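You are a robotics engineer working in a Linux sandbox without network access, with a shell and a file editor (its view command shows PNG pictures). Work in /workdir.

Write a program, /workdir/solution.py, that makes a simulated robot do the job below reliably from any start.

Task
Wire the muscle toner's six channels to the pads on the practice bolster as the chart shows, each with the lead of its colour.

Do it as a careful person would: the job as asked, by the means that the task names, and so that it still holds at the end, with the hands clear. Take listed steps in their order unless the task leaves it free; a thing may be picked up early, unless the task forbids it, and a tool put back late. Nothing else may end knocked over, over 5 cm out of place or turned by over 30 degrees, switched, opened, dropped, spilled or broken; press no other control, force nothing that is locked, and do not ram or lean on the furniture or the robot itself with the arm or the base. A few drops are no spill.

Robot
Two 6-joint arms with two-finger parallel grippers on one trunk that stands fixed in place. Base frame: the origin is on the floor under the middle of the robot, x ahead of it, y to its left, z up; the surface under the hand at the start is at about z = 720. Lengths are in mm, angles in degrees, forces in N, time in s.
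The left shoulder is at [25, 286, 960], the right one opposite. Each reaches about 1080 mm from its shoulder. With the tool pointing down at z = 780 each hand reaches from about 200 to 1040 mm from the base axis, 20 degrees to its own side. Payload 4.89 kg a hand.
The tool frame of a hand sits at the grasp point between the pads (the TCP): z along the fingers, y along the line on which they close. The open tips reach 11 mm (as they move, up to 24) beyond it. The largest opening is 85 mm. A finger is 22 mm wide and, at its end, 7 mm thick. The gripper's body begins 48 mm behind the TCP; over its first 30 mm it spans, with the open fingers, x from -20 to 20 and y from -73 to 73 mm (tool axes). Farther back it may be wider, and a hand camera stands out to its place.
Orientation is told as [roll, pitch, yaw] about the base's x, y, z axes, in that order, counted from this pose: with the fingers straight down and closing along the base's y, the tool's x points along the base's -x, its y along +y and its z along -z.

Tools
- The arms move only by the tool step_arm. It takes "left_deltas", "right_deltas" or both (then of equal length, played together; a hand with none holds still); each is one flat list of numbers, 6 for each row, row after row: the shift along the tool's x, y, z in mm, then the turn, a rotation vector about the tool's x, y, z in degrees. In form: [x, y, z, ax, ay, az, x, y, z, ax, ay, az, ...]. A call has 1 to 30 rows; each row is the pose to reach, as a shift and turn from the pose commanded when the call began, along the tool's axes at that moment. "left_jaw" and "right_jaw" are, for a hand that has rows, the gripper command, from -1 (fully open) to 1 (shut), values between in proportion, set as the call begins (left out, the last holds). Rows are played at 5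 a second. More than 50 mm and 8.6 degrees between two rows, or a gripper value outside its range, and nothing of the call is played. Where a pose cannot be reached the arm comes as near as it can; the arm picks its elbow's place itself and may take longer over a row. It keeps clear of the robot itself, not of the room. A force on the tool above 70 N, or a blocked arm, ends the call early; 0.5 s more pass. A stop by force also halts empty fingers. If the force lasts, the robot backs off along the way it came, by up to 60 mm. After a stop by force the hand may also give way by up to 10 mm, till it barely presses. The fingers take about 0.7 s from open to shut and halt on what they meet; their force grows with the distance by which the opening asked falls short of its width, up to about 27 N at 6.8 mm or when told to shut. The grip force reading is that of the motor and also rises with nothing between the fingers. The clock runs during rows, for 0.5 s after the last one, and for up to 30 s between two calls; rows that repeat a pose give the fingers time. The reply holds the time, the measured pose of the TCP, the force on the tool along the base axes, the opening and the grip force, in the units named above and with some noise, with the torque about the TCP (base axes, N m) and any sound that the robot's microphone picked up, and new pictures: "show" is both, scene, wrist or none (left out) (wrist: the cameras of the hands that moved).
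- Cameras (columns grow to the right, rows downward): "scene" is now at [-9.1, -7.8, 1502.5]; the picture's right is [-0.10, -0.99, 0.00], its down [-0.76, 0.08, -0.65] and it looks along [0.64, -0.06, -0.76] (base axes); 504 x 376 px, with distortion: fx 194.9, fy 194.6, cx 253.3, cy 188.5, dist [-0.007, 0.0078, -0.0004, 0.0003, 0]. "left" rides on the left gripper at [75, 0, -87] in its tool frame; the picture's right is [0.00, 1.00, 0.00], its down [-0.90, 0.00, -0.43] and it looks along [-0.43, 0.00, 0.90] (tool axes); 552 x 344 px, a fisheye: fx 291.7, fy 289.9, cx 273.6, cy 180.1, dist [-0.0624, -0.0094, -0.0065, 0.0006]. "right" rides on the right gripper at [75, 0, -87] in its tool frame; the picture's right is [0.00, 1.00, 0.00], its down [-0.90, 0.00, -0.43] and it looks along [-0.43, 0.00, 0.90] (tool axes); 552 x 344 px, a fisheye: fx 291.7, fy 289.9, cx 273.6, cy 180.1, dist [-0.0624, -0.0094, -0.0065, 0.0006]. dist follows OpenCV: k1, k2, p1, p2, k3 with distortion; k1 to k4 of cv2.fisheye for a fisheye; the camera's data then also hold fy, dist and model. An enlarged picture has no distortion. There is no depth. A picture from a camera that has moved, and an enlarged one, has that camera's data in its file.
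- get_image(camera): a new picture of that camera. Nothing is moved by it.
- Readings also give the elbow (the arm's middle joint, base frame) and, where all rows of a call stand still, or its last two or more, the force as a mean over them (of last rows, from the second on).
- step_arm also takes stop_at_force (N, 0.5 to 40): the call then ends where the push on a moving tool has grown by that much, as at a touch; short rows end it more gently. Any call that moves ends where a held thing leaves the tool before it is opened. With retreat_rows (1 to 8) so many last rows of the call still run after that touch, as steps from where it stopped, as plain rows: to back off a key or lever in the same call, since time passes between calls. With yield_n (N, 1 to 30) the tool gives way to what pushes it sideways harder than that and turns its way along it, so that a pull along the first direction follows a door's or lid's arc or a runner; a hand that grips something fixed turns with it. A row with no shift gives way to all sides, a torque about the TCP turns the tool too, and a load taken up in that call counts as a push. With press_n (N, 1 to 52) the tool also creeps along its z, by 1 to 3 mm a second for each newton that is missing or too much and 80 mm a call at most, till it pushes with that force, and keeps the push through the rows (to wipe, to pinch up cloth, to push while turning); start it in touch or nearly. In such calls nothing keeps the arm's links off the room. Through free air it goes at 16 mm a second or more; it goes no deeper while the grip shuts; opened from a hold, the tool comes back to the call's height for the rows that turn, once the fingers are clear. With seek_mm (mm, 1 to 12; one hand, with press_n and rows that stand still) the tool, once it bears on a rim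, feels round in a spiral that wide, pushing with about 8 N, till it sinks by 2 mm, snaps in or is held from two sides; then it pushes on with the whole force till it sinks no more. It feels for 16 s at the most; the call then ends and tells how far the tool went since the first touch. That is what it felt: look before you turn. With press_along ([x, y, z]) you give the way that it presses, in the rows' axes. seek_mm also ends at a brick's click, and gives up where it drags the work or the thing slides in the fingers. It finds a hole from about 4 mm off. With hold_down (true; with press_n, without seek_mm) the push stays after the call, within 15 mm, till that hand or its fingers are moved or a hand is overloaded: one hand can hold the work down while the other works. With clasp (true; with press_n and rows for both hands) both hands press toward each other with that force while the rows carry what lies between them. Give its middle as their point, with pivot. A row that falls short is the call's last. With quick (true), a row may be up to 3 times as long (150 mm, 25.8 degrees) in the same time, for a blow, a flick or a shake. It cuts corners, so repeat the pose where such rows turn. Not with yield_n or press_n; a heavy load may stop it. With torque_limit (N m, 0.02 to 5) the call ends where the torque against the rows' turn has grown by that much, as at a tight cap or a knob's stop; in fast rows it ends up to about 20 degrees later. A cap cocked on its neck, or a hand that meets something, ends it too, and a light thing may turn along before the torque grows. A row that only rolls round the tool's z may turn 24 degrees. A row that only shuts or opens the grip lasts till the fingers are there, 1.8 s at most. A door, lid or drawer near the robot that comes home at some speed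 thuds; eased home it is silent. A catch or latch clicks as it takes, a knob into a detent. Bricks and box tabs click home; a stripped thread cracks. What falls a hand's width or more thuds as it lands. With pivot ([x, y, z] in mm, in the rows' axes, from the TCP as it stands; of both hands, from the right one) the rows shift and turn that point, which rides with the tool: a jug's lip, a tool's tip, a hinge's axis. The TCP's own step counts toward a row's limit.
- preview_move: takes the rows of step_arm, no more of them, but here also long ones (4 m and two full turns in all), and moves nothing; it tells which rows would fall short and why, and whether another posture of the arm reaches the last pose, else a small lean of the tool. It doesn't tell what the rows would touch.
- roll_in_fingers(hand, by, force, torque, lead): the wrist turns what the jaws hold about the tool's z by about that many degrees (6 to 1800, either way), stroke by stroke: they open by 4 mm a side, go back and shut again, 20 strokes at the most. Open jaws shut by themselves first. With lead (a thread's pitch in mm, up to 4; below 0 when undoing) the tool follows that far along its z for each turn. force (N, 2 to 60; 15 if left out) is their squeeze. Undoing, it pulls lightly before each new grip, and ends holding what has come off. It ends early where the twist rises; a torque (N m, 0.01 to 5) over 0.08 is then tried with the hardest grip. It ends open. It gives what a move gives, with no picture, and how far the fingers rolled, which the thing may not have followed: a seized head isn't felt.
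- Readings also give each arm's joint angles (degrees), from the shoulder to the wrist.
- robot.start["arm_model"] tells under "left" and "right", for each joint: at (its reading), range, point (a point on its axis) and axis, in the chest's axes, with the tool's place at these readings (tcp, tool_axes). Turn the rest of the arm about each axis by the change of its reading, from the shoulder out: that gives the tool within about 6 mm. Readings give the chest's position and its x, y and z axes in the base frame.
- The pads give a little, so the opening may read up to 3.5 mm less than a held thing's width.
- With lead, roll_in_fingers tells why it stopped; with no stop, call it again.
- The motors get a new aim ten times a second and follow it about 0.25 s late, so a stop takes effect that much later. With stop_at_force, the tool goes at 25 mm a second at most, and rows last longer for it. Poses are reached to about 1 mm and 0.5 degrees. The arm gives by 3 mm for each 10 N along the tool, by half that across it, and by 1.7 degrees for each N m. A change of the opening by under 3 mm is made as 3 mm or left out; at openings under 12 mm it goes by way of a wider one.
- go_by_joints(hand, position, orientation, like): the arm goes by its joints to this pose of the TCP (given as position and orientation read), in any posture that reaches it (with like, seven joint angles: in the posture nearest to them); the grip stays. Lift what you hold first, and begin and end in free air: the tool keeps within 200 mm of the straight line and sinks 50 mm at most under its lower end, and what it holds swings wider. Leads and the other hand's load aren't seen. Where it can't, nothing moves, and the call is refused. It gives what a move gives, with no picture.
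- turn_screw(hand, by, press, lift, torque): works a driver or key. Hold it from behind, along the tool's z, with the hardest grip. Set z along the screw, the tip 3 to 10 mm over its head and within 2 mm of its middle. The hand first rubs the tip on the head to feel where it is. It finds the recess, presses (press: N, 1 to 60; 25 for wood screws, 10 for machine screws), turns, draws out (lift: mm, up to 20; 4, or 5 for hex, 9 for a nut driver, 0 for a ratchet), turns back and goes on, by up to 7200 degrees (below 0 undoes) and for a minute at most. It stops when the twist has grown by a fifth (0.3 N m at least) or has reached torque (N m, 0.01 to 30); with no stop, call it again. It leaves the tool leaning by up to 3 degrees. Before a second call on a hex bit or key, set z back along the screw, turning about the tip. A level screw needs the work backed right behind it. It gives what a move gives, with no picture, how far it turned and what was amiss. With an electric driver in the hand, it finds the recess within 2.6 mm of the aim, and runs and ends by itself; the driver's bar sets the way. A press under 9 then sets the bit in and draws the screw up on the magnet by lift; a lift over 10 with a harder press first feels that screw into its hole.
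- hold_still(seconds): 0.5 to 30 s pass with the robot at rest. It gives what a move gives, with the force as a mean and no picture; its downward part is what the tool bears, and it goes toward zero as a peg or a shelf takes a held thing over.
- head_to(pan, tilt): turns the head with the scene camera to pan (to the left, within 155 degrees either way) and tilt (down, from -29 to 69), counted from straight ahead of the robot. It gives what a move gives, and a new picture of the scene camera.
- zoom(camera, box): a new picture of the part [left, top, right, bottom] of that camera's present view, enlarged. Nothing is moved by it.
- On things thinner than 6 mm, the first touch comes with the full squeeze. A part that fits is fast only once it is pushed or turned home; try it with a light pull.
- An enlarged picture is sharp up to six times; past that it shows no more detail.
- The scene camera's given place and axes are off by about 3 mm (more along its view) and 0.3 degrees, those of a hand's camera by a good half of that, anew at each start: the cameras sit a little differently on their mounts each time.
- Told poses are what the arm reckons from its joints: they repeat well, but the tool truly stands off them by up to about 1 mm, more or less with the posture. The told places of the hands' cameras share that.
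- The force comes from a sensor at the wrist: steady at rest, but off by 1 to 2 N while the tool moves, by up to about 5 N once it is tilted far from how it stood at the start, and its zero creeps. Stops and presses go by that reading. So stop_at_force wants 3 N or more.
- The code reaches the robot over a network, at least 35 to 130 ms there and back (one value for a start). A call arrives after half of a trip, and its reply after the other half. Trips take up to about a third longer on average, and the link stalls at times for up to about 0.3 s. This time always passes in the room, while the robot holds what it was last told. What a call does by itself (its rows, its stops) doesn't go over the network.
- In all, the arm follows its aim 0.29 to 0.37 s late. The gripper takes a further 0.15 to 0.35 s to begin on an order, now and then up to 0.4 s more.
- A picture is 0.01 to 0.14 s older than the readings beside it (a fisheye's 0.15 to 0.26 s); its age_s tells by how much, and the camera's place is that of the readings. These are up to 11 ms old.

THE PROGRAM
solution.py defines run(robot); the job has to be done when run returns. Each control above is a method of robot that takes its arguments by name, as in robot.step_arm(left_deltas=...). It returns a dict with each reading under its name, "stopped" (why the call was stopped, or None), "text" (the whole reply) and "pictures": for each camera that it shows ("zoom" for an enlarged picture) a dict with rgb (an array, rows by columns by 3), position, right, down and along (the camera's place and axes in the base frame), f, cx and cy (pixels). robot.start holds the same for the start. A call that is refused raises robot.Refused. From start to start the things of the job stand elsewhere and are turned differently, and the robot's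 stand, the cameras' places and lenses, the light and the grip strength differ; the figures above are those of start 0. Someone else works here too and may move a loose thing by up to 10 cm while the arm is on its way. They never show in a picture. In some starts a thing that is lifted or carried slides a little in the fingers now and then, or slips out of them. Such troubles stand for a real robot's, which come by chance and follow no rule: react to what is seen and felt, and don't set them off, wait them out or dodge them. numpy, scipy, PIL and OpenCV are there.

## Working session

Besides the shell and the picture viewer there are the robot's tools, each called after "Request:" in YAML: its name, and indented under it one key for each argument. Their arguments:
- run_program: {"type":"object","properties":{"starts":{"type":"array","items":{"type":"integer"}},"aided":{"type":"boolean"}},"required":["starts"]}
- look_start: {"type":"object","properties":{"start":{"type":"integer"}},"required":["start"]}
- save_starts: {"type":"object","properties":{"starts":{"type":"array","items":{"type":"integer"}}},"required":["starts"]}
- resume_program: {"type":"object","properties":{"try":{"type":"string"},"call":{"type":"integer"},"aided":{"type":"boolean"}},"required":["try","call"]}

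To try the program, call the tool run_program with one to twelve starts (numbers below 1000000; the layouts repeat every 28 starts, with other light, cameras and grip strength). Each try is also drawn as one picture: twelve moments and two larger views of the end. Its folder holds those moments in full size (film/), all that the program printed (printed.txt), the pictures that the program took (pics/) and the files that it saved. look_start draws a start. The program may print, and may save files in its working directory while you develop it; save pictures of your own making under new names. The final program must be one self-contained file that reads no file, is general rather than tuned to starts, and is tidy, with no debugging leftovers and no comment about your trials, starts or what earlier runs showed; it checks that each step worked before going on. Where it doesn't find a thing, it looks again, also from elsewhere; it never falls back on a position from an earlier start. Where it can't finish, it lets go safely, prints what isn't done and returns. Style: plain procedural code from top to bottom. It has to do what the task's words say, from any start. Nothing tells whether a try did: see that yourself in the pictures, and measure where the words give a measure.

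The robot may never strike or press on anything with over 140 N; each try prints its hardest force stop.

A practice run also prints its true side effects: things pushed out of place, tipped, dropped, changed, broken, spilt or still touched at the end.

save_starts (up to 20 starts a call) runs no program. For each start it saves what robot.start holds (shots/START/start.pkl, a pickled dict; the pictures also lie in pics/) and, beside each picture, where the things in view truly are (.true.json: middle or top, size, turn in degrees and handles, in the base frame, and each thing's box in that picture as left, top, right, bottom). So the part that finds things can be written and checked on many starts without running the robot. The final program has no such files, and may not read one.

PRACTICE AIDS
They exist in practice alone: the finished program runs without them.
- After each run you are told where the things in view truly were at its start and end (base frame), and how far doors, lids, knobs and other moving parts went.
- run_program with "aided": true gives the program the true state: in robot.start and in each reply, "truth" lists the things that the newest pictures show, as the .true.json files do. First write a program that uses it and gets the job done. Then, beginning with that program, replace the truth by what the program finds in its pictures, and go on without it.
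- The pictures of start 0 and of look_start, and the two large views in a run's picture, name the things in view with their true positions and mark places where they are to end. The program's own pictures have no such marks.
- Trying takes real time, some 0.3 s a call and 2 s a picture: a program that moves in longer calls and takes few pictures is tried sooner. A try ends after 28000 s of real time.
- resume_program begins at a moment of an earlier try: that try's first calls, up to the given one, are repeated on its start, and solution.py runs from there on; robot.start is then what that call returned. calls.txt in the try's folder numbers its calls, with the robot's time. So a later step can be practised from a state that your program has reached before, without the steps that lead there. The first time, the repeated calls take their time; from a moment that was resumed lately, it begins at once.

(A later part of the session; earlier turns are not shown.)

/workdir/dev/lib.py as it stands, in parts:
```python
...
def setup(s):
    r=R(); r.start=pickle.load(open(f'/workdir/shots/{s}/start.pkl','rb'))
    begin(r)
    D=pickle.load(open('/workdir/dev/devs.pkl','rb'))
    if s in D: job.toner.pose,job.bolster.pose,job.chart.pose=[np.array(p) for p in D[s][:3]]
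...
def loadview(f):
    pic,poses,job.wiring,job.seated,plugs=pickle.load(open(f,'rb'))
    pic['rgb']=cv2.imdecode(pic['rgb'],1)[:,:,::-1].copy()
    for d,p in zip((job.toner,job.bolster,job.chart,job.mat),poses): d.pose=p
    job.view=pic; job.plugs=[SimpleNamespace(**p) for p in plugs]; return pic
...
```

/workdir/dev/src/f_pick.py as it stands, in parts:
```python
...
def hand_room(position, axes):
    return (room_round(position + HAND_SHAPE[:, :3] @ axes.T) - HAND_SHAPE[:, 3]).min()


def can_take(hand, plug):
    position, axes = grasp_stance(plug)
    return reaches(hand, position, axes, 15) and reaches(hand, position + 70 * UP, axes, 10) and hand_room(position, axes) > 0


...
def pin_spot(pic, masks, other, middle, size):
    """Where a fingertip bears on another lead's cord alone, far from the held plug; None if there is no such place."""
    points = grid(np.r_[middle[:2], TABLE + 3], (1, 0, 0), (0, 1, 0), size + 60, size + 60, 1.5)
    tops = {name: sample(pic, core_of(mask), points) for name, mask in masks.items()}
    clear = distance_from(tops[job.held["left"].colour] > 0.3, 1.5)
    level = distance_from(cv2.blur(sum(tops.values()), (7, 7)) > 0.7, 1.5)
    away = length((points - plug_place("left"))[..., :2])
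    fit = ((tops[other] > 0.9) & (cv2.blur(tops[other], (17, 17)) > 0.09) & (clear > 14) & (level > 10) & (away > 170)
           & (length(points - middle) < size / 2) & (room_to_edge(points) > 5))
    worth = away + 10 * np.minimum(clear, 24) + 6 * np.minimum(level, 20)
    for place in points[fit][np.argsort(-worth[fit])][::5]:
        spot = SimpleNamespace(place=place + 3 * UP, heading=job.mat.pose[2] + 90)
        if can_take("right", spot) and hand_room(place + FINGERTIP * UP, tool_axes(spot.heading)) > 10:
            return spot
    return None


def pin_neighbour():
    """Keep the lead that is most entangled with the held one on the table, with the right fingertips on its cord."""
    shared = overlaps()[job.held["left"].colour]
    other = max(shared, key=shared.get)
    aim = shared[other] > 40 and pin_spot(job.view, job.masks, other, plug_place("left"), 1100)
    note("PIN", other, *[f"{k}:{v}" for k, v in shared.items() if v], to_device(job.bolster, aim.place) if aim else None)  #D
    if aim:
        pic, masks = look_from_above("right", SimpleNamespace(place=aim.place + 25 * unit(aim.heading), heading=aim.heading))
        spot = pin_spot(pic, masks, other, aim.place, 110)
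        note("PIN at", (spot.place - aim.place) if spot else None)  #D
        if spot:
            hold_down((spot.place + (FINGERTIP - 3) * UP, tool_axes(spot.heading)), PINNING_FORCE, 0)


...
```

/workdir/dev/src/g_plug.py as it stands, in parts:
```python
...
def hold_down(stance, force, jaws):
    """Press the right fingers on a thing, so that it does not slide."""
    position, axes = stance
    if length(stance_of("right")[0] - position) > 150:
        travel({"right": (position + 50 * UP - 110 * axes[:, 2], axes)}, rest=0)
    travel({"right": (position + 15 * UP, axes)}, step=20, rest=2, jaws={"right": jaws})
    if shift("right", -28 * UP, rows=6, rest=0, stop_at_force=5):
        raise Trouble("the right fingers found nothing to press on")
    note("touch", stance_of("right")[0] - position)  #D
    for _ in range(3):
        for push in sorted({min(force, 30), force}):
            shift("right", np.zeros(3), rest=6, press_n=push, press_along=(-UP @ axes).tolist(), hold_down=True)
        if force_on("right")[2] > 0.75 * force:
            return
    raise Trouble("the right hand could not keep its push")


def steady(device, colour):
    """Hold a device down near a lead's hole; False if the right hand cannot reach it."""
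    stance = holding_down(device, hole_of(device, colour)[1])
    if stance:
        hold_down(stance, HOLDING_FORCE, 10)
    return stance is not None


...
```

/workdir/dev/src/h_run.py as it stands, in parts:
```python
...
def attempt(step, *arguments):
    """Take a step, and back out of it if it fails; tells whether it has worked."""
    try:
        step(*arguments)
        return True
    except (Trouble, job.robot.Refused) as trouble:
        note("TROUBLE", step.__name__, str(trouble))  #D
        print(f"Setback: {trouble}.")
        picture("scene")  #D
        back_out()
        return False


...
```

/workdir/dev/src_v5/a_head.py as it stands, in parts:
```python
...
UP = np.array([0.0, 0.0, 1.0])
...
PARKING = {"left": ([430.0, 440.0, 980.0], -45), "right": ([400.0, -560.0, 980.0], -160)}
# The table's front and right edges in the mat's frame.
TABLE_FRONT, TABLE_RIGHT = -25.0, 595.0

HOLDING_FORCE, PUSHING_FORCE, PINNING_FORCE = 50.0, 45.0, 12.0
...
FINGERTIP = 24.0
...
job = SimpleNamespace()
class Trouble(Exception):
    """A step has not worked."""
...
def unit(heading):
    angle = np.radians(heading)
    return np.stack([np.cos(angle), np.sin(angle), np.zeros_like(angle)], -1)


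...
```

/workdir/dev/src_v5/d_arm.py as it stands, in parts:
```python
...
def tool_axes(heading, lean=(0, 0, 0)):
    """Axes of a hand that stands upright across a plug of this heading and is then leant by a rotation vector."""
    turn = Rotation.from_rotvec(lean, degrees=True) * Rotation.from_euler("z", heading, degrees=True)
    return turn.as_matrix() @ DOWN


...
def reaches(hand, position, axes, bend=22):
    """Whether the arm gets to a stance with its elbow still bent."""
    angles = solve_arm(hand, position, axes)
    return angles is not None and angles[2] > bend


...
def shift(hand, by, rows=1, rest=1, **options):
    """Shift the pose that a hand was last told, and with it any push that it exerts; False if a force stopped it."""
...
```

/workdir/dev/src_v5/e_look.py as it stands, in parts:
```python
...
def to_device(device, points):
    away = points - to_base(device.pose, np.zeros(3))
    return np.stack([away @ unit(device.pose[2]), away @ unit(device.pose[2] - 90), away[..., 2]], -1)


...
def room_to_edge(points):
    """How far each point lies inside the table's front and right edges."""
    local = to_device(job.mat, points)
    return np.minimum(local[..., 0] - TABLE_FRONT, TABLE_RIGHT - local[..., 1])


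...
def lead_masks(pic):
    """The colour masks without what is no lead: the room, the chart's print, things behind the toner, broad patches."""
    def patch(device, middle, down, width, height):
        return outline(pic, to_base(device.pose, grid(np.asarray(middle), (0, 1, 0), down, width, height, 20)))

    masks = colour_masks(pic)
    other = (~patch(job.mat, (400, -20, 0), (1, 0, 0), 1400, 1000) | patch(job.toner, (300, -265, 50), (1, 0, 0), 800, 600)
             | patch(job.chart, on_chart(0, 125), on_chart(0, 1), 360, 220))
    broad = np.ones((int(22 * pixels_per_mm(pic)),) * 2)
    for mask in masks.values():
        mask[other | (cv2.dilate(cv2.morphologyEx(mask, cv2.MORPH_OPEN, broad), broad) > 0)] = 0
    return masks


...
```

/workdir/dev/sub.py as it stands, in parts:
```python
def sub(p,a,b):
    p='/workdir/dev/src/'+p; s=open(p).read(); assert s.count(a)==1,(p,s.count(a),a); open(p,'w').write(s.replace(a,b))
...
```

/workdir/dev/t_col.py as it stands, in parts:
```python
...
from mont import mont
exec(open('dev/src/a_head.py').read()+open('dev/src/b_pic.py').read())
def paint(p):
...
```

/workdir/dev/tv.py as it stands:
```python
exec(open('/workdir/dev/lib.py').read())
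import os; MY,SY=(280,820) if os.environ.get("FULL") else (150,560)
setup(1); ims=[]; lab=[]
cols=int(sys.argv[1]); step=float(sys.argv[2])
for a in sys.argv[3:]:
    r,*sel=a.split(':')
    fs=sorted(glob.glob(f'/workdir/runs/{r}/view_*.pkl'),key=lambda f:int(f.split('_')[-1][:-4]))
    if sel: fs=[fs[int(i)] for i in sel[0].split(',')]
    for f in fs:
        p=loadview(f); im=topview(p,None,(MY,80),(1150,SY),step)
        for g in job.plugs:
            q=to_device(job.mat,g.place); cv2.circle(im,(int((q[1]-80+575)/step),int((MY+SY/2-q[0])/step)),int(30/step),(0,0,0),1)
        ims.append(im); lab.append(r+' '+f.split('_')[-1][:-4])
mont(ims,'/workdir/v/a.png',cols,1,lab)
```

```bash
cd /workdir && cp -r dev/src dev/src_v6 && cat > dev/x1.py <<'E'
exec(open('/workdir/dev/sub.py').read())
sub('a_head.py','''# The table's front and right edges in the mat's frame.
TABLE_FRONT, TABLE_RIGHT = -25.0, 595.0''','''# The table's front and right edges in the mat's frame, and how far back a hand keeps clear of the counter behind it.
TABLE_FRONT, TABLE_RIGHT, TABLE_BACK = -25.0, 595.0, 700.0''')
sub('e_look.py','''    """How far each point lies inside the table's front and right edges."""
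    local = to_device(job.mat, points)
    return np.minimum(local[..., 0] - TABLE_FRONT, TABLE_RIGHT - local[..., 1])''','''    """How far each point lies inside the table's edges."""
    local = to_device(job.mat, points)
    return np.min([local[..., 0] - TABLE_FRONT, TABLE_BACK - local[..., 0], TABLE_RIGHT - abs(local[..., 1])], 0)''')
sub('e_look.py','patch(job.mat, (400, -20, 0), (1, 0, 0), 1400, 1000)','patch(job.mat, (330, -20, 0), (1, 0, 0), 1400, 860)')
sub('f_pick.py','''        if can_take("right", spot) and hand_room(place + FINGERTIP * UP, tool_axes(spot.heading)) > 10:
            return spot''','''        axes, outlook = tool_axes(spot.heading), place + 40 * unit(spot.heading) + 90 * UP
        if can_take("right", spot) and reaches("right", outlook, axes, 10) and hand_room(place + FINGERTIP * UP, axes) > 10:
            return spot''')
sub('f_pick.py','''        if spot:
            hold_down((spot.place + (FINGERTIP - 3) * UP, tool_axes(spot.heading)), PINNING_FORCE, 0)''','''        if spot and not hold_down((spot.place + (FINGERTIP - 3) * UP, tool_axes(spot.heading)), PINNING_FORCE, 0):
            shift("right", -3 * UP)''')
sub('g_plug.py','''    """Press the right fingers on a thing, so that it does not slide."""''','''    """Press the right fingers on a thing, so that it does not slide; tells whether the push has built up."""''')
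sub('g_plug.py','''        for push in sorted({min(force, 30), force}):''','''        for push in sorted({min(force, 14), min(force, 32), force}):''')
sub('g_plug.py','''            return
    raise Trouble("the right hand could not keep its push")
''','''            return True
    return False
''')
sub('g_plug.py','''    if stance:
        hold_down(stance, HOLDING_FORCE, 10)
''','''    if stance and not hold_down(stance, HOLDING_FORCE, 10):
        raise Trouble(f"the right hand could not hold the {device.name} down")
''')
E
python dev/x1.py && dev/build.sh && cat > dev/x.py <<'E'
exec(open('/workdir/dev/lib.py').read())
setup(1)
p=loadview('/workdir/runs/048_start47/view_012.pkl')
print(to_device(job.mat,np.array([874,-619,868.])), job.mat.pose)
E
python dev/x.py; python dev/mont.py v/a.png 3 0.6 $(for s in 28 35 38 44 45 47; do ls runs/048_start$s/film/* | tail -1; done); ls runs/048_start28/film
```

```text
1489 solution.py
[827.48687125 564.68344926 148.        ] [684.62749717 364.7377573  -44.79375   ]
00_0s.png
01_61s.png
02_133s.png
03_217s.png
04_331s.png
05_490s.png
06_727s.png
07_818s.png
08_974s.png
09_1135s.png
10_1348s.png
11_1496s.png
```

```bash
cd /workdir && python dev/tv.py 2 1.3 048_start28:-1 048_start35:-1 048_start38:-1 048_start44:-1 048_start45:-1 048_start47:-1
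```

```text
(no output)
```

View /workdir/v/a.png

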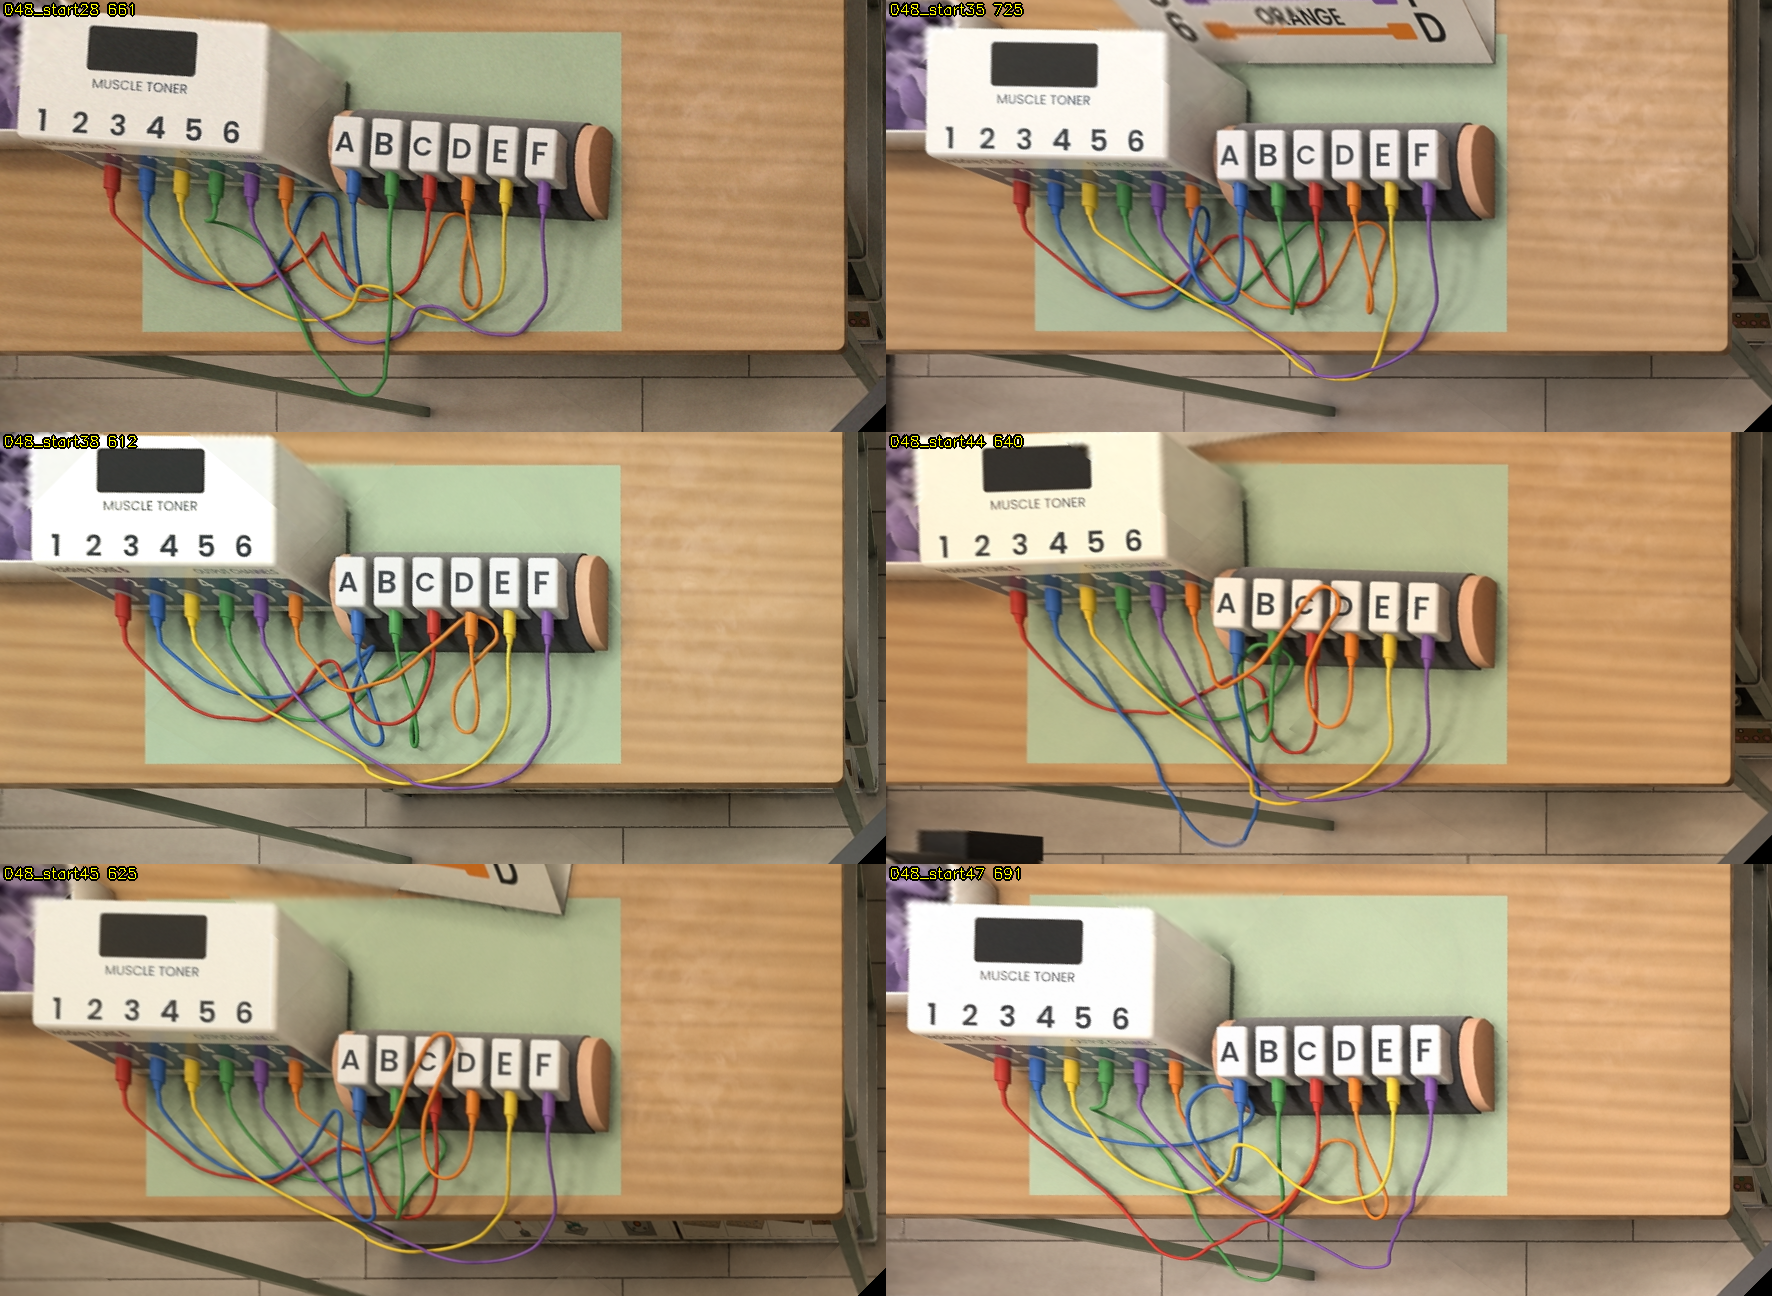

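Request:
run_program:
  starts: [29,31,32,33,34,36,37]

```text
start 29: the program ran to its end; ended at 1416 s after 648 calls; force stops 1, the hardest at 70 N; side effects: none; picture: runs/049_start29/film.png
truly, at the start (base frame, mm): red toner lead middle [706.0, -300.0, 723.0]; red toner plug middle [561.0, -153.0, 726.0], turned 47.0 degrees; red toner plug middle [602.0, -216.0, 726.0], turned 40.0 degrees; blue toner lead middle [563.0, -345.0, 723.0]; blue toner plug middle [501.0, -157.0, 726.0], turned 20.0 degrees; blue toner plug middle [502.0, -221.0, 726.0], turned 20.0 degrees; yellow toner lead middle [783.0, -280.0, 722.0]; yellow toner plug middle [642.0, -138.0, 726.0], turned 46.0 degrees; yellow toner plug middle [669.0, -194.0, 726.0], turned 47.0 degrees; green toner lead middle [719.0, -449.0, 722.0]; green toner plug middle [554.0, -334.0, 726.0], turned 58.0 degrees; green toner plug middle [594.0, -384.0, 726.0], turned 58.0 degrees; purple toner lead middle [753.0, -306.0, 728.0]; purple toner plug middle [613.0, -161.0, 726.0], turned 43.0 degrees; purple toner plug middle [646.0, -215.0, 726.0], turned 44.0 degrees; orange toner lead middle [807.0, -384.0, 727.0]
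truly, at the end (base frame, mm): red toner lead middle [778.0, 308.0, 742.0]; red toner plug middle [983.0, 401.0, 756.0], turned -131.0 degrees; red toner plug middle [703.0, 118.0, 776.0], turned -135.0 degrees; blue toner lead middle [784.0, 292.0, 737.0]; blue toner plug middle [768.0, 183.0, 776.0], turned -135.0 degrees; yellow toner lead middle [686.0, 282.0, 739.0]; yellow toner plug middle [927.0, 335.0, 756.0], turned -131.0 degrees; yellow toner plug middle [637.0, 54.0, 776.0], turned -135.0 degrees; green toner lead middle [737.0, 256.0, 734.0]; green toner plug middle [899.0, 303.0, 756.0], turned -131.0 degrees; green toner plug middle [736.0, 150.0, 776.0], turned -135.0 degrees; purple toner lead middle [628.0, 228.0, 739.0]; purple toner plug middle [870.0, 272.0, 756.0], turned -131.0 degrees; purple toner plug middle [605.0, 21.0, 776.0], turned -134.0 degrees; orange toner lead middle [676.0, 187.0, 760.0]; orange toner plug middle [841.0, 240.0, 756.0], turned -131.0 degrees
All six channels are wired as the chart shows.

start 31: the program ran to its end; ended at 1894 s after 903 calls; force stops 1, the hardest at 70 N; side effects: none; picture: runs/049_start31/film.png
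truly, at the start (base frame, mm): red toner lead middle [802.0, -453.0, 723.0]; red toner plug middle [642.0, -334.0, 726.0], turned 52.0 degrees; red toner plug middle [678.0, -383.0, 726.0], turned 58.0 degrees; blue toner lead middle [755.0, -476.0, 724.0]; blue toner plug middle [565.0, -411.0, 726.0], turned 69.0 degrees; blue toner plug middle [618.0, -441.0, 727.0], turned 65.0 degrees; yellow toner lead middle [866.0, -331.0, 724.0]; yellow toner plug middle [683.0, -255.0, 726.0], turned 72.0 degrees; yellow toner plug middle [734.0, -293.0, 726.0], turned 72.0 degrees; green toner lead middle [634.0, -417.0, 722.0]; green toner plug middle [486.0, -282.0, 726.0], turned 51.0 degrees; green toner plug middle [517.0, -336.0, 726.0], turned 51.0 degrees; purple toner lead middle [702.0, -275.0, 723.0]; purple toner plug middle [551.0, -147.0, 726.0], turned 53.0 degrees; purple toner plug middle [586.0, -200.0, 726.0], turned 53.0 degrees; orange toner lead middle [727.0, -384.0, 724.0]
truly, at the end (base frame, mm): red toner lead middle [791.0, 253.0, 739.0]; red toner plug middle [716.0, 35.0, 776.0], turned -137.0 degrees; blue toner lead middle [766.0, 280.0, 731.0]; blue toner plug middle [783.0, 97.0, 776.0], turned 43.0 degrees; yellow toner lead middle [702.0, 182.0, 743.0]; yellow toner plug middle [648.0, -28.0, 776.0], turned -141.0 degrees; green toner lead middle [756.0, 248.0, 734.0]; green toner plug middle [750.0, 66.0, 776.0], turned 42.0 degrees; purple toner lead middle [650.0, 167.0, 733.0]; purple toner plug middle [614.0, -59.0, 776.0], turned -137.0 degrees; purple toner plug middle [890.0, 199.0, 756.0], turned -138.0 degrees; orange toner lead middle [692.0, 121.0, 739.0]; orange toner plug middle [856.0, 172.0, 756.0], turned -138.0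 degrees; orange toner plug middle [682.0, 3.0, 776.0], turned -137.0 degrees
Setback: the left hand was held up on its way.
Setback: the left hand was held up on its way.
All six channels are wired as the chart shows.

start 32: the program ran to its end; ended at 1490 s after 664 calls; force stops 1, the hardest at 70 N; side effects: none; picture: runs/049_start32/film.png
truly, at the start (base frame, mm): red toner lead middle [680.0, -199.0, 722.0]; red toner plug middle [532.0, -63.0, 726.0], turned 50.0 degrees; red toner plug middle [564.0, -118.0, 726.0], turned 50.0 degrees; blue toner lead middle [535.0, -319.0, 712.0]; blue toner plug middle [478.0, -129.0, 726.0], turned 17.0 degrees; blue toner plug middle [476.0, -192.0, 726.0], turned 17.0 degrees; yellow toner lead middle [854.0, -278.0, 725.0]; yellow toner plug middle [720.0, -131.0, 726.0], turned 48.0 degrees; yellow toner plug middle [745.0, -184.0, 726.0], turned 43.0 degrees; green toner lead middle [679.0, -388.0, 722.0]; green toner plug middle [545.0, -238.0, 726.0], turned 44.0 degrees; green toner plug middle [572.0, -295.0, 726.0], turned 44.0 degrees; purple toner lead middle [832.0, -272.0, 722.0]; purple toner plug middle [676.0, -147.0, 726.0], turned 49.0 degrees; purple toner plug middle [711.0, -196.0, 726.0], turned 52.0 degrees; orange toner lead middle [728.0, -165.0, 724.0]
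truly, at the end (base frame, mm): red toner lead middle [839.0, 335.0, 734.0]; red toner plug middle [761.0, 138.0, 776.0], turned -136.0 degrees; blue toner lead middle [798.0, 383.0, 733.0]; blue toner plug middle [827.0, 202.0, 776.0], turned 43.0 degrees; yellow toner lead middle [758.0, 301.0, 745.0]; yellow toner plug middle [695.0, 74.0, 776.0], turned -137.0 degrees; green toner lead middle [809.0, 310.0, 743.0]; green toner plug middle [794.0, 169.0, 776.0], turned -136.0 degrees; purple toner lead middle [720.0, 251.0, 745.0]; purple toner plug middle [923.0, 304.0, 756.0], turned -136.0 degrees; purple toner plug middle [662.0, 42.0, 776.0], turned -136.0 degrees; orange toner lead middle [734.0, 226.0, 746.0]; orange toner plug middle [892.0, 273.0, 756.0], turned -135.0 degrees; orange toner plug middle [728.0, 106.0, 776.0], turned -136.0 degrees
truly, parts that move: reception desk till top drawer slides from 0 (shut) to 368 (open) mm: 0 at the start, 0 to 0 on the way, 0 at the end
Setback: the left hand was held up on its way.
All six channels are wired as the chart shows.

start 33: the program ran to its end; ended at 1338 s after 639 calls; force stops 1, the hardest at 70 N; side effects: none; picture: runs/049_start33/film.png
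truly, at the start (base frame, mm): red toner lead middle [716.0, -264.0, 722.0]; red toner plug middle [582.0, -114.0, 726.0], turned 45.0 degrees; red toner plug middle [609.0, -171.0, 726.0], turned 45.0 degrees; blue toner lead middle [661.0, -310.0, 723.0]; blue toner plug middle [522.0, -168.0, 726.0], turned 41.0 degrees; blue toner plug middle [547.0, -222.0, 726.0], turned 48.0 degrees; yellow toner lead middle [825.0, -215.0, 724.0]; yellow toner plug middle [682.0, -75.0, 726.0], turned -137.0 degrees; yellow toner plug middle [711.0, -131.0, 726.0], turned -127.0 degrees; green toner lead middle [569.0, -325.0, 722.0]; green toner plug middle [436.0, -174.0, 726.0], turned 44.0 degrees; green toner plug middle [463.0, -231.0, 726.0], turned 44.0 degrees; purple toner lead middle [758.0, -219.0, 722.0]; purple toner plug middle [613.0, -85.0, 726.0], turned 46.0 degrees; purple toner plug middle [640.0, -135.0, 726.0], turned 52.0 degrees; orange toner lead middle [685.0, -296.0, 723.0]
truly, at the end (base frame, mm): red toner lead middle [801.0, 379.0, 737.0]; red toner plug middle [1021.0, 456.0, 756.0], turned -141.0 degrees; red toner plug middle [712.0, 178.0, 776.0], turned -135.0 degrees; blue toner lead middle [803.0, 389.0, 735.0]; blue toner plug middle [988.0, 429.0, 756.0], turned -141.0 degrees; blue toner plug middle [776.0, 243.0, 776.0], turned -134.0 degrees; yellow toner lead middle [712.0, 329.0, 751.0]; yellow toner plug middle [954.0, 401.0, 756.0], turned 39.0 degrees; yellow toner plug middle [647.0, 112.0, 776.0], turned -135.0 degrees; green toner lead middle [761.0, 333.0, 733.0]; green toner plug middle [920.0, 375.0, 756.0], turned -141.0 degrees; green toner plug middle [743.0, 211.0, 776.0], turned -135.0 degrees; purple toner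 lead middle [654.0, 293.0, 745.0]; purple toner plug middle [886.0, 348.0, 756.0], turned -141.0 degrees; purple toner plug middle [614.0, 80.0, 776.0], turned -136.0 degrees; orange toner lead middle [687.0, 290.0, 735.0]
All six channels are wired as the chart shows.

start 34: the program ran to its end; ended at 1402 s after 663 calls; force stops 1, the hardest at 70 N; side effects: none; picture: runs/049_start34/film.png
truly, at the start (base frame, mm): red toner lead middle [781.0, -330.0, 722.0]; red toner plug middle [642.0, -185.0, 726.0], turned 47.0 degrees; red toner plug middle [671.0, -241.0, 726.0], turned 47.0 degrees; blue toner lead middle [724.0, -381.0, 722.0]; blue toner plug middle [578.0, -242.0, 726.0], turned 49.0 degrees; blue toner plug middle [610.0, -297.0, 726.0], turned 49.0 degrees; yellow toner lead middle [821.0, -203.0, 722.0]; yellow toner plug middle [662.0, -79.0, 726.0], turned 55.0 degrees; yellow toner plug middle [699.0, -131.0, 726.0], turned 55.0 degrees; green toner lead middle [577.0, -276.0, 722.0]; green toner plug middle [433.0, -148.0, 726.0], turned 75.0 degrees; green toner plug middle [485.0, -184.0, 726.0], turned 75.0 degrees; purple toner lead middle [675.0, -175.0, 722.0]; purple toner plug middle [532.0, -32.0, 726.0], turned 48.0 degrees; purple toner plug middle [563.0, -88.0, 726.0], turned 48.0 degrees; orange toner lead middle [682.0, -279.0, 722.0]
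truly, at the end (base frame, mm): red toner lead middle [798.0, 369.0, 739.0]; red toner plug middle [699.0, 187.0, 776.0], turned -137.0 degrees; blue toner lead middle [819.0, 364.0, 736.0]; blue toner plug middle [766.0, 249.0, 776.0], turned -136.0 degrees; yellow toner lead middle [709.0, 333.0, 741.0]; yellow toner plug middle [631.0, 125.0, 776.0], turned -137.0 degrees; green toner lead middle [757.0, 323.0, 736.0]; green toner plug middle [732.0, 218.0, 776.0], turned -137.0 degrees; purple toner lead middle [653.0, 294.0, 743.0]; purple toner plug middle [905.0, 322.0, 756.0], turned -139.0 degrees; purple toner plug middle [598.0, 93.0, 776.0], turned -137.0 degrees; orange toner lead middle [669.0, 280.0, 734.0]; orange toner plug middle [872.0, 294.0, 756.0], turned -139.0 degrees; orange toner plug middle [665.0, 156.0, 776.0], turned -137.0 degrees
All six channels are wired as the chart shows.

start 36: the program ran to its end; ended at 1449 s after 652 calls; force stops 0; side effects: none; picture: runs/049_start36/film.png
truly, at the start (base frame, mm): red toner lead middle [704.0, -281.0, 724.0]; red toner plug middle [548.0, -149.0, 726.0], turned 51.0 degrees; red toner plug middle [588.0, -210.0, 726.0], turned 42.0 degrees; blue toner lead middle [684.0, -409.0, 724.0]; blue toner plug middle [548.0, -265.0, 726.0], turned 49.0 degrees; blue toner plug middle [568.0, -322.0, 726.0], turned 49.0 degrees; yellow toner lead middle [819.0, -325.0, 724.0]; yellow toner plug middle [692.0, -186.0, 726.0], turned 74.0 degrees; yellow toner plug middle [744.0, -223.0, 726.0], turned 74.0 degrees; green toner lead middle [602.0, -345.0, 723.0]; green toner plug middle [456.0, -209.0, 726.0], turned 46.0 degrees; green toner plug middle [486.0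, -262.0, 726.0], turned 47.0 degrees; purple toner lead middle [713.0, -322.0, 723.0]; purple toner plug middle [616.0, -137.0, 726.0], turned 39.0 degrees; purple toner plug middle [654.0, -214.0, 727.0], turned 5.0 degrees; orange toner lead middle [703.0, -379.0, 723.0]
truly, at the end (base frame, mm): red toner lead middle [777.0, 324.0, 741.0]; red toner plug middle [708.0, 119.0, 776.0], turned -134.0 degrees; blue toner lead middle [786.0, 390.0, 729.0]; blue toner plug middle [774.0, 183.0, 776.0], turned -134.0 degrees; yellow toner lead middle [743.0, 277.0, 748.0]; yellow toner plug middle [945.0, 333.0, 756.0], turned -134.0 degrees; yellow toner plug middle [643.0, 54.0, 776.0], turned -135.0 degrees; green toner lead middle [703.0, 316.0, 729.0]; green toner plug middle [916.0, 302.0, 756.0], turned -135.0 degrees; green toner plug middle [742.0, 151.0, 776.0], turned -134.0 degrees; purple toner lead middle [659.0, 241.0, 737.0]; purple toner plug middle [885.0, 272.0, 756.0], turned -135.0 degrees; purple toner plug middle [610.0, 22.0, 776.0], turned -135.0 degrees; orange toner lead middle [680.0, 199.0, 759.0]; orange toner plug middle [856.0, 241.0, 756.0], turned -134.0 degrees; orange toner plug middle [676.0, 86.0, 776.0], turned -136.0 degrees
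All six channels are wired as the chart shows.

start 37: the program ran to its end; ended at 1418 s after 634 calls; force stops 0; side effects: none; picture: runs/049_start37/film.png
truly, at the start (base frame, mm): red toner lead middle [685.0, -246.0, 724.0]; red toner plug middle [585.0, -71.0, 726.0], turned 32.0 degrees; red toner plug middle [603.0, -132.0, 726.0], turned 36.0 degrees; blue toner lead middle [669.0, -321.0, 723.0]; blue toner plug middle [534.0, -174.0, 726.0], turned 44.0 degrees; blue toner plug middle [560.0, -229.0, 726.0], turned 45.0 degrees; yellow toner lead middle [838.0, -219.0, 722.0]; yellow toner plug middle [679.0, -95.0, 726.0], turned 55.0 degrees; yellow toner plug middle [716.0, -147.0, 726.0], turned 55.0 degrees; green toner lead middle [588.0, -300.0, 722.0]; green toner plug middle [436.0, -171.0, 726.0], turned 65.0 degrees; green toner plug middle [481.0, -215.0, 726.0], turned 65.0 degrees; purple toner lead middle [792.0, -292.0, 722.0]; purple toner plug middle [657.0, -142.0, 726.0], turned 45.0 degrees; purple toner plug middle [684.0, -199.0, 726.0], turned 45.0 degrees; orange toner lead middle [749.0, -311.0, 726.0]
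truly, at the end (base frame, mm): red toner lead middle [817.0, 344.0, 740.0]; red toner plug middle [735.0, 146.0, 776.0], turned -130.0 degrees; blue toner lead middle [821.0, 322.0, 741.0]; blue toner plug middle [794.0, 216.0, 776.0], turned -129.0 degrees; yellow toner lead middle [744.0, 310.0, 738.0]; yellow toner plug middle [675.0, 76.0, 776.0], turned -130.0 degrees; green toner lead middle [777.0, 290.0, 737.0]; green toner plug middle [765.0, 181.0, 776.0], turned -130.0 degrees; purple toner lead middle [687.0, 259.0, 742.0]; purple toner plug middle [919.0, 307.0, 756.0], turned -136.0 degrees; purple toner plug middle [645.0, 41.0, 776.0], turned -131.0 degrees; orange toner lead middle [670.0, 267.0, 731.0]; orange toner plug middle [888.0, 277.0, 756.0], turned 44.0 degrees; orange toner plug middle [705.0, 111.0, 776.0], turned 50.0 degrees
truly, parts that move: reception desk till top drawer slides from 0 (shut) to 368 (open) mm: 0 at the start, 0 to 0 on the way, 0 at the end
All six channels are wired as the chart shows.
```

```bash
cd /workdir; grep -B4 -A2 -h 'passed its limit' runs/049*/log.txt | cut -c1-170; python dev/tv.py 2 1.3 $(for s in 29 31 32 33 34 36 37; do echo 049_start$s:-1; done)
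```

```text
1382#626   move right [632.0, -28.0, 826.0] off [-0.3, -0.4, -0.1] [-0.0, 60.0, -110.0] F [-1.9, 0.7, 0.9] w 10.0 j7 135.6 
1384#627   shift right [-0.0, -0.0, -28.0] at [631.8, -29.1, 809.2] F [-1.7, 0.6, 0.7] w 10.0 stopped in row 6 (right hand): the force on the tool changed by as much as w
1384#627 touch [-0.5, -0.8, -1.3]
1386#628   shift right [0.0, 0.0, 0.0] at [631.4, -30.4, 808.1] F [-6.0, -4.5, 13.4] w 9.6 
1387#629   shift right [0.0, 0.0, 0.0] at [631.7, -32.2, 808.6] F [-1.9, 0.2, 3.2] w 9.6 stopped in row 3 (right hand): the force on the tool passed its limit at 70 N (th
1390#630   shift right [0.0, 0.0, 0.0] at [631.1, -33.6, 806.2] F [-4.8, -4.1, 50.2] w 10.0 
1392#631   move left [650.0, 105.0, 794.0] off [0.1, 0.2, -0.5] [0.0, -0.0, -45.0] F [-0.8, 1.2, 0.3] w 12.0 j7 -28.9 
--
1409#658   move right [639.0, -111.0, 826.0] off [-0.1, 0.6, 0.7] [-0.0, 60.0, -117.0] F [-0.8, -0.4, 1.8] w 10.1 j7 133.0 
1411#659   shift right [-0.0, -0.0, -28.0] at [639.5, -110.2, 809.2] F [-0.4, 0.1, 2.1] w 10.1 stopped in row 6 (right hand): the force on the tool changed by as much as 
1411#659 touch [0.1, 1.2, -1.3]
1413#660   shift right [0.0, 0.0, 0.0] at [638.8, -111.7, 808.1] F [-3.9, -2.9, 14.5] w 10.4 
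1414#661   shift right [0.0, 0.0, 0.0] at [638.8, -114.5, 808.3] F [-0.3, -2.9, 6.4] w 9.7 stopped in row 4 (right hand): the force on the tool passed its limit at 70 N (
1416#662   shift right [0.0, 0.0, 0.0] at [638.2, -116.1, 806.3] F [-4.5, -6.4, 48.1] w 10.1 
1418#663   move left [698.0, 52.0, 795.0] off [-0.2, -0.4, 0.2] [0.0, -0.0, -47.0] F [-0.6, 0.4, 0.4] w 12.0 j7 -27.5 
--
445#192   move right [754.0, 55.0, 826.0] off [-0.3, 1.1, -0.5] [0.0, 60.0, -110.0] F [0.4, 2.2, 0.7] w 10.1 j7 142.7 
447#193   shift right [-0.0, -0.0, -28.0] at [753.6, 55.5, 809.3] F [-0.1, 0.7, 2.1] w 10.1 stopped in row 6 (right hand): the force on the tool changed by as much as was
447#193 touch [-0.4, 0.0, -1.2]
449#194   shift right [0.0, 0.0, 0.0] at [753.1, 55.0, 808.3] F [0.2, -0.5, 13.5] w 10.1 
450#195   shift right [0.0, 0.0, 0.0] at [754.4, 52.9, 808.5] F [-0.2, -1.0, 3.9] w 10.1 stopped in row 4 (right hand): the force on the tool passed its limit at 70 N (th
453#196   shift right [0.0, 0.0, 0.0] at [754.1, 50.9, 807.0] F [-2.9, -3.5, 49.4] w 10.1 
456#197   move left [807.0, 221.0, 795.0] off [0.9, -0.4, -1.7] [-0.0, 0.0, -46.0] F [-0.1, -0.6, 0.3] w 11.9 j7 -41.2 
--
644#296   move right [708.0, 95.0, 826.0] off [0.7, -0.1, 0.2] [0.0, 60.0, -106.0] F [-1.1, 0.7, -0.2] w 9.9 j7 141.8 
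646#297   shift right [-0.0, -0.0, -28.0] at [708.3, 94.2, 809.3] F [-1.0, 1.0, 0.3] w 9.9 stopped in row 6 (right hand): the force on the tool changed by as much as was 
646#297 touch [0.5, -0.7, -1.2]
648#298   shift right [0.0, 0.0, 0.0] at [708.4, 93.8, 808.1] F [-2.9, -1.4, 14.4] w 9.9 
649#299   shift right [0.0, 0.0, 0.0] at [709.7, 91.0, 808.8] F [-0.8, -1.8, 3.5] w 9.5 stopped in row 5 (right hand): the force on the tool passed its limit at 70 N (the
651#300   shift right [0.0, 0.0, 0.0] at [710.1, 89.2, 806.4] F [-5.2, -6.0, 48.9] w 9.9 
654#301   move left [762.0, 259.0, 794.0] off [1.0, -0.7, -1.0] [0.0, -0.0, -45.0] F [-0.5, -0.1, -0.8] w 12.2 j7 -43.0 
--
686#309   move right [627.0, 41.0, 826.0] off [-0.0, 1.0, 0.2] [0.0, 60.0, -105.0] F [1.7, -1.5, -1.5] w 10.0 j7 137.3 
688#310   shift right [-0.0, -0.0, -28.0] at [627.0, 42.5, 809.6] F [1.5, -2.3, -0.8] w 10.0 stopped in row 6 (right hand): the force on the tool changed by as much as wa
688#310 touch [0.2, 1.2, -0.9]
690#311   shift right [0.0, 0.0, 0.0] at [626.8, 41.0, 808.1] F [1.1, -5.4, 14.3] w 10.0 
691#312   shift right [0.0, 0.0, 0.0] at [626.7, 38.5, 808.5] F [2.2, -5.0, 2.9] w 9.5 stopped in row 6 (right hand): the force on the tool passed its limit at 70 N (the 
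693#313   shift right [0.0, 0.0, 0.0] at [626.3, 36.4, 806.5] F [-2.1, -7.5, 49.1] w 10.0 
696#314   move left [679.0, 206.0, 793.0] off [1.5, 0.9, -0.0] [0.0, 0.0, -47.0] F [-0.3, -0.7, 0.1] w 12.1 j7 -39.8 
```

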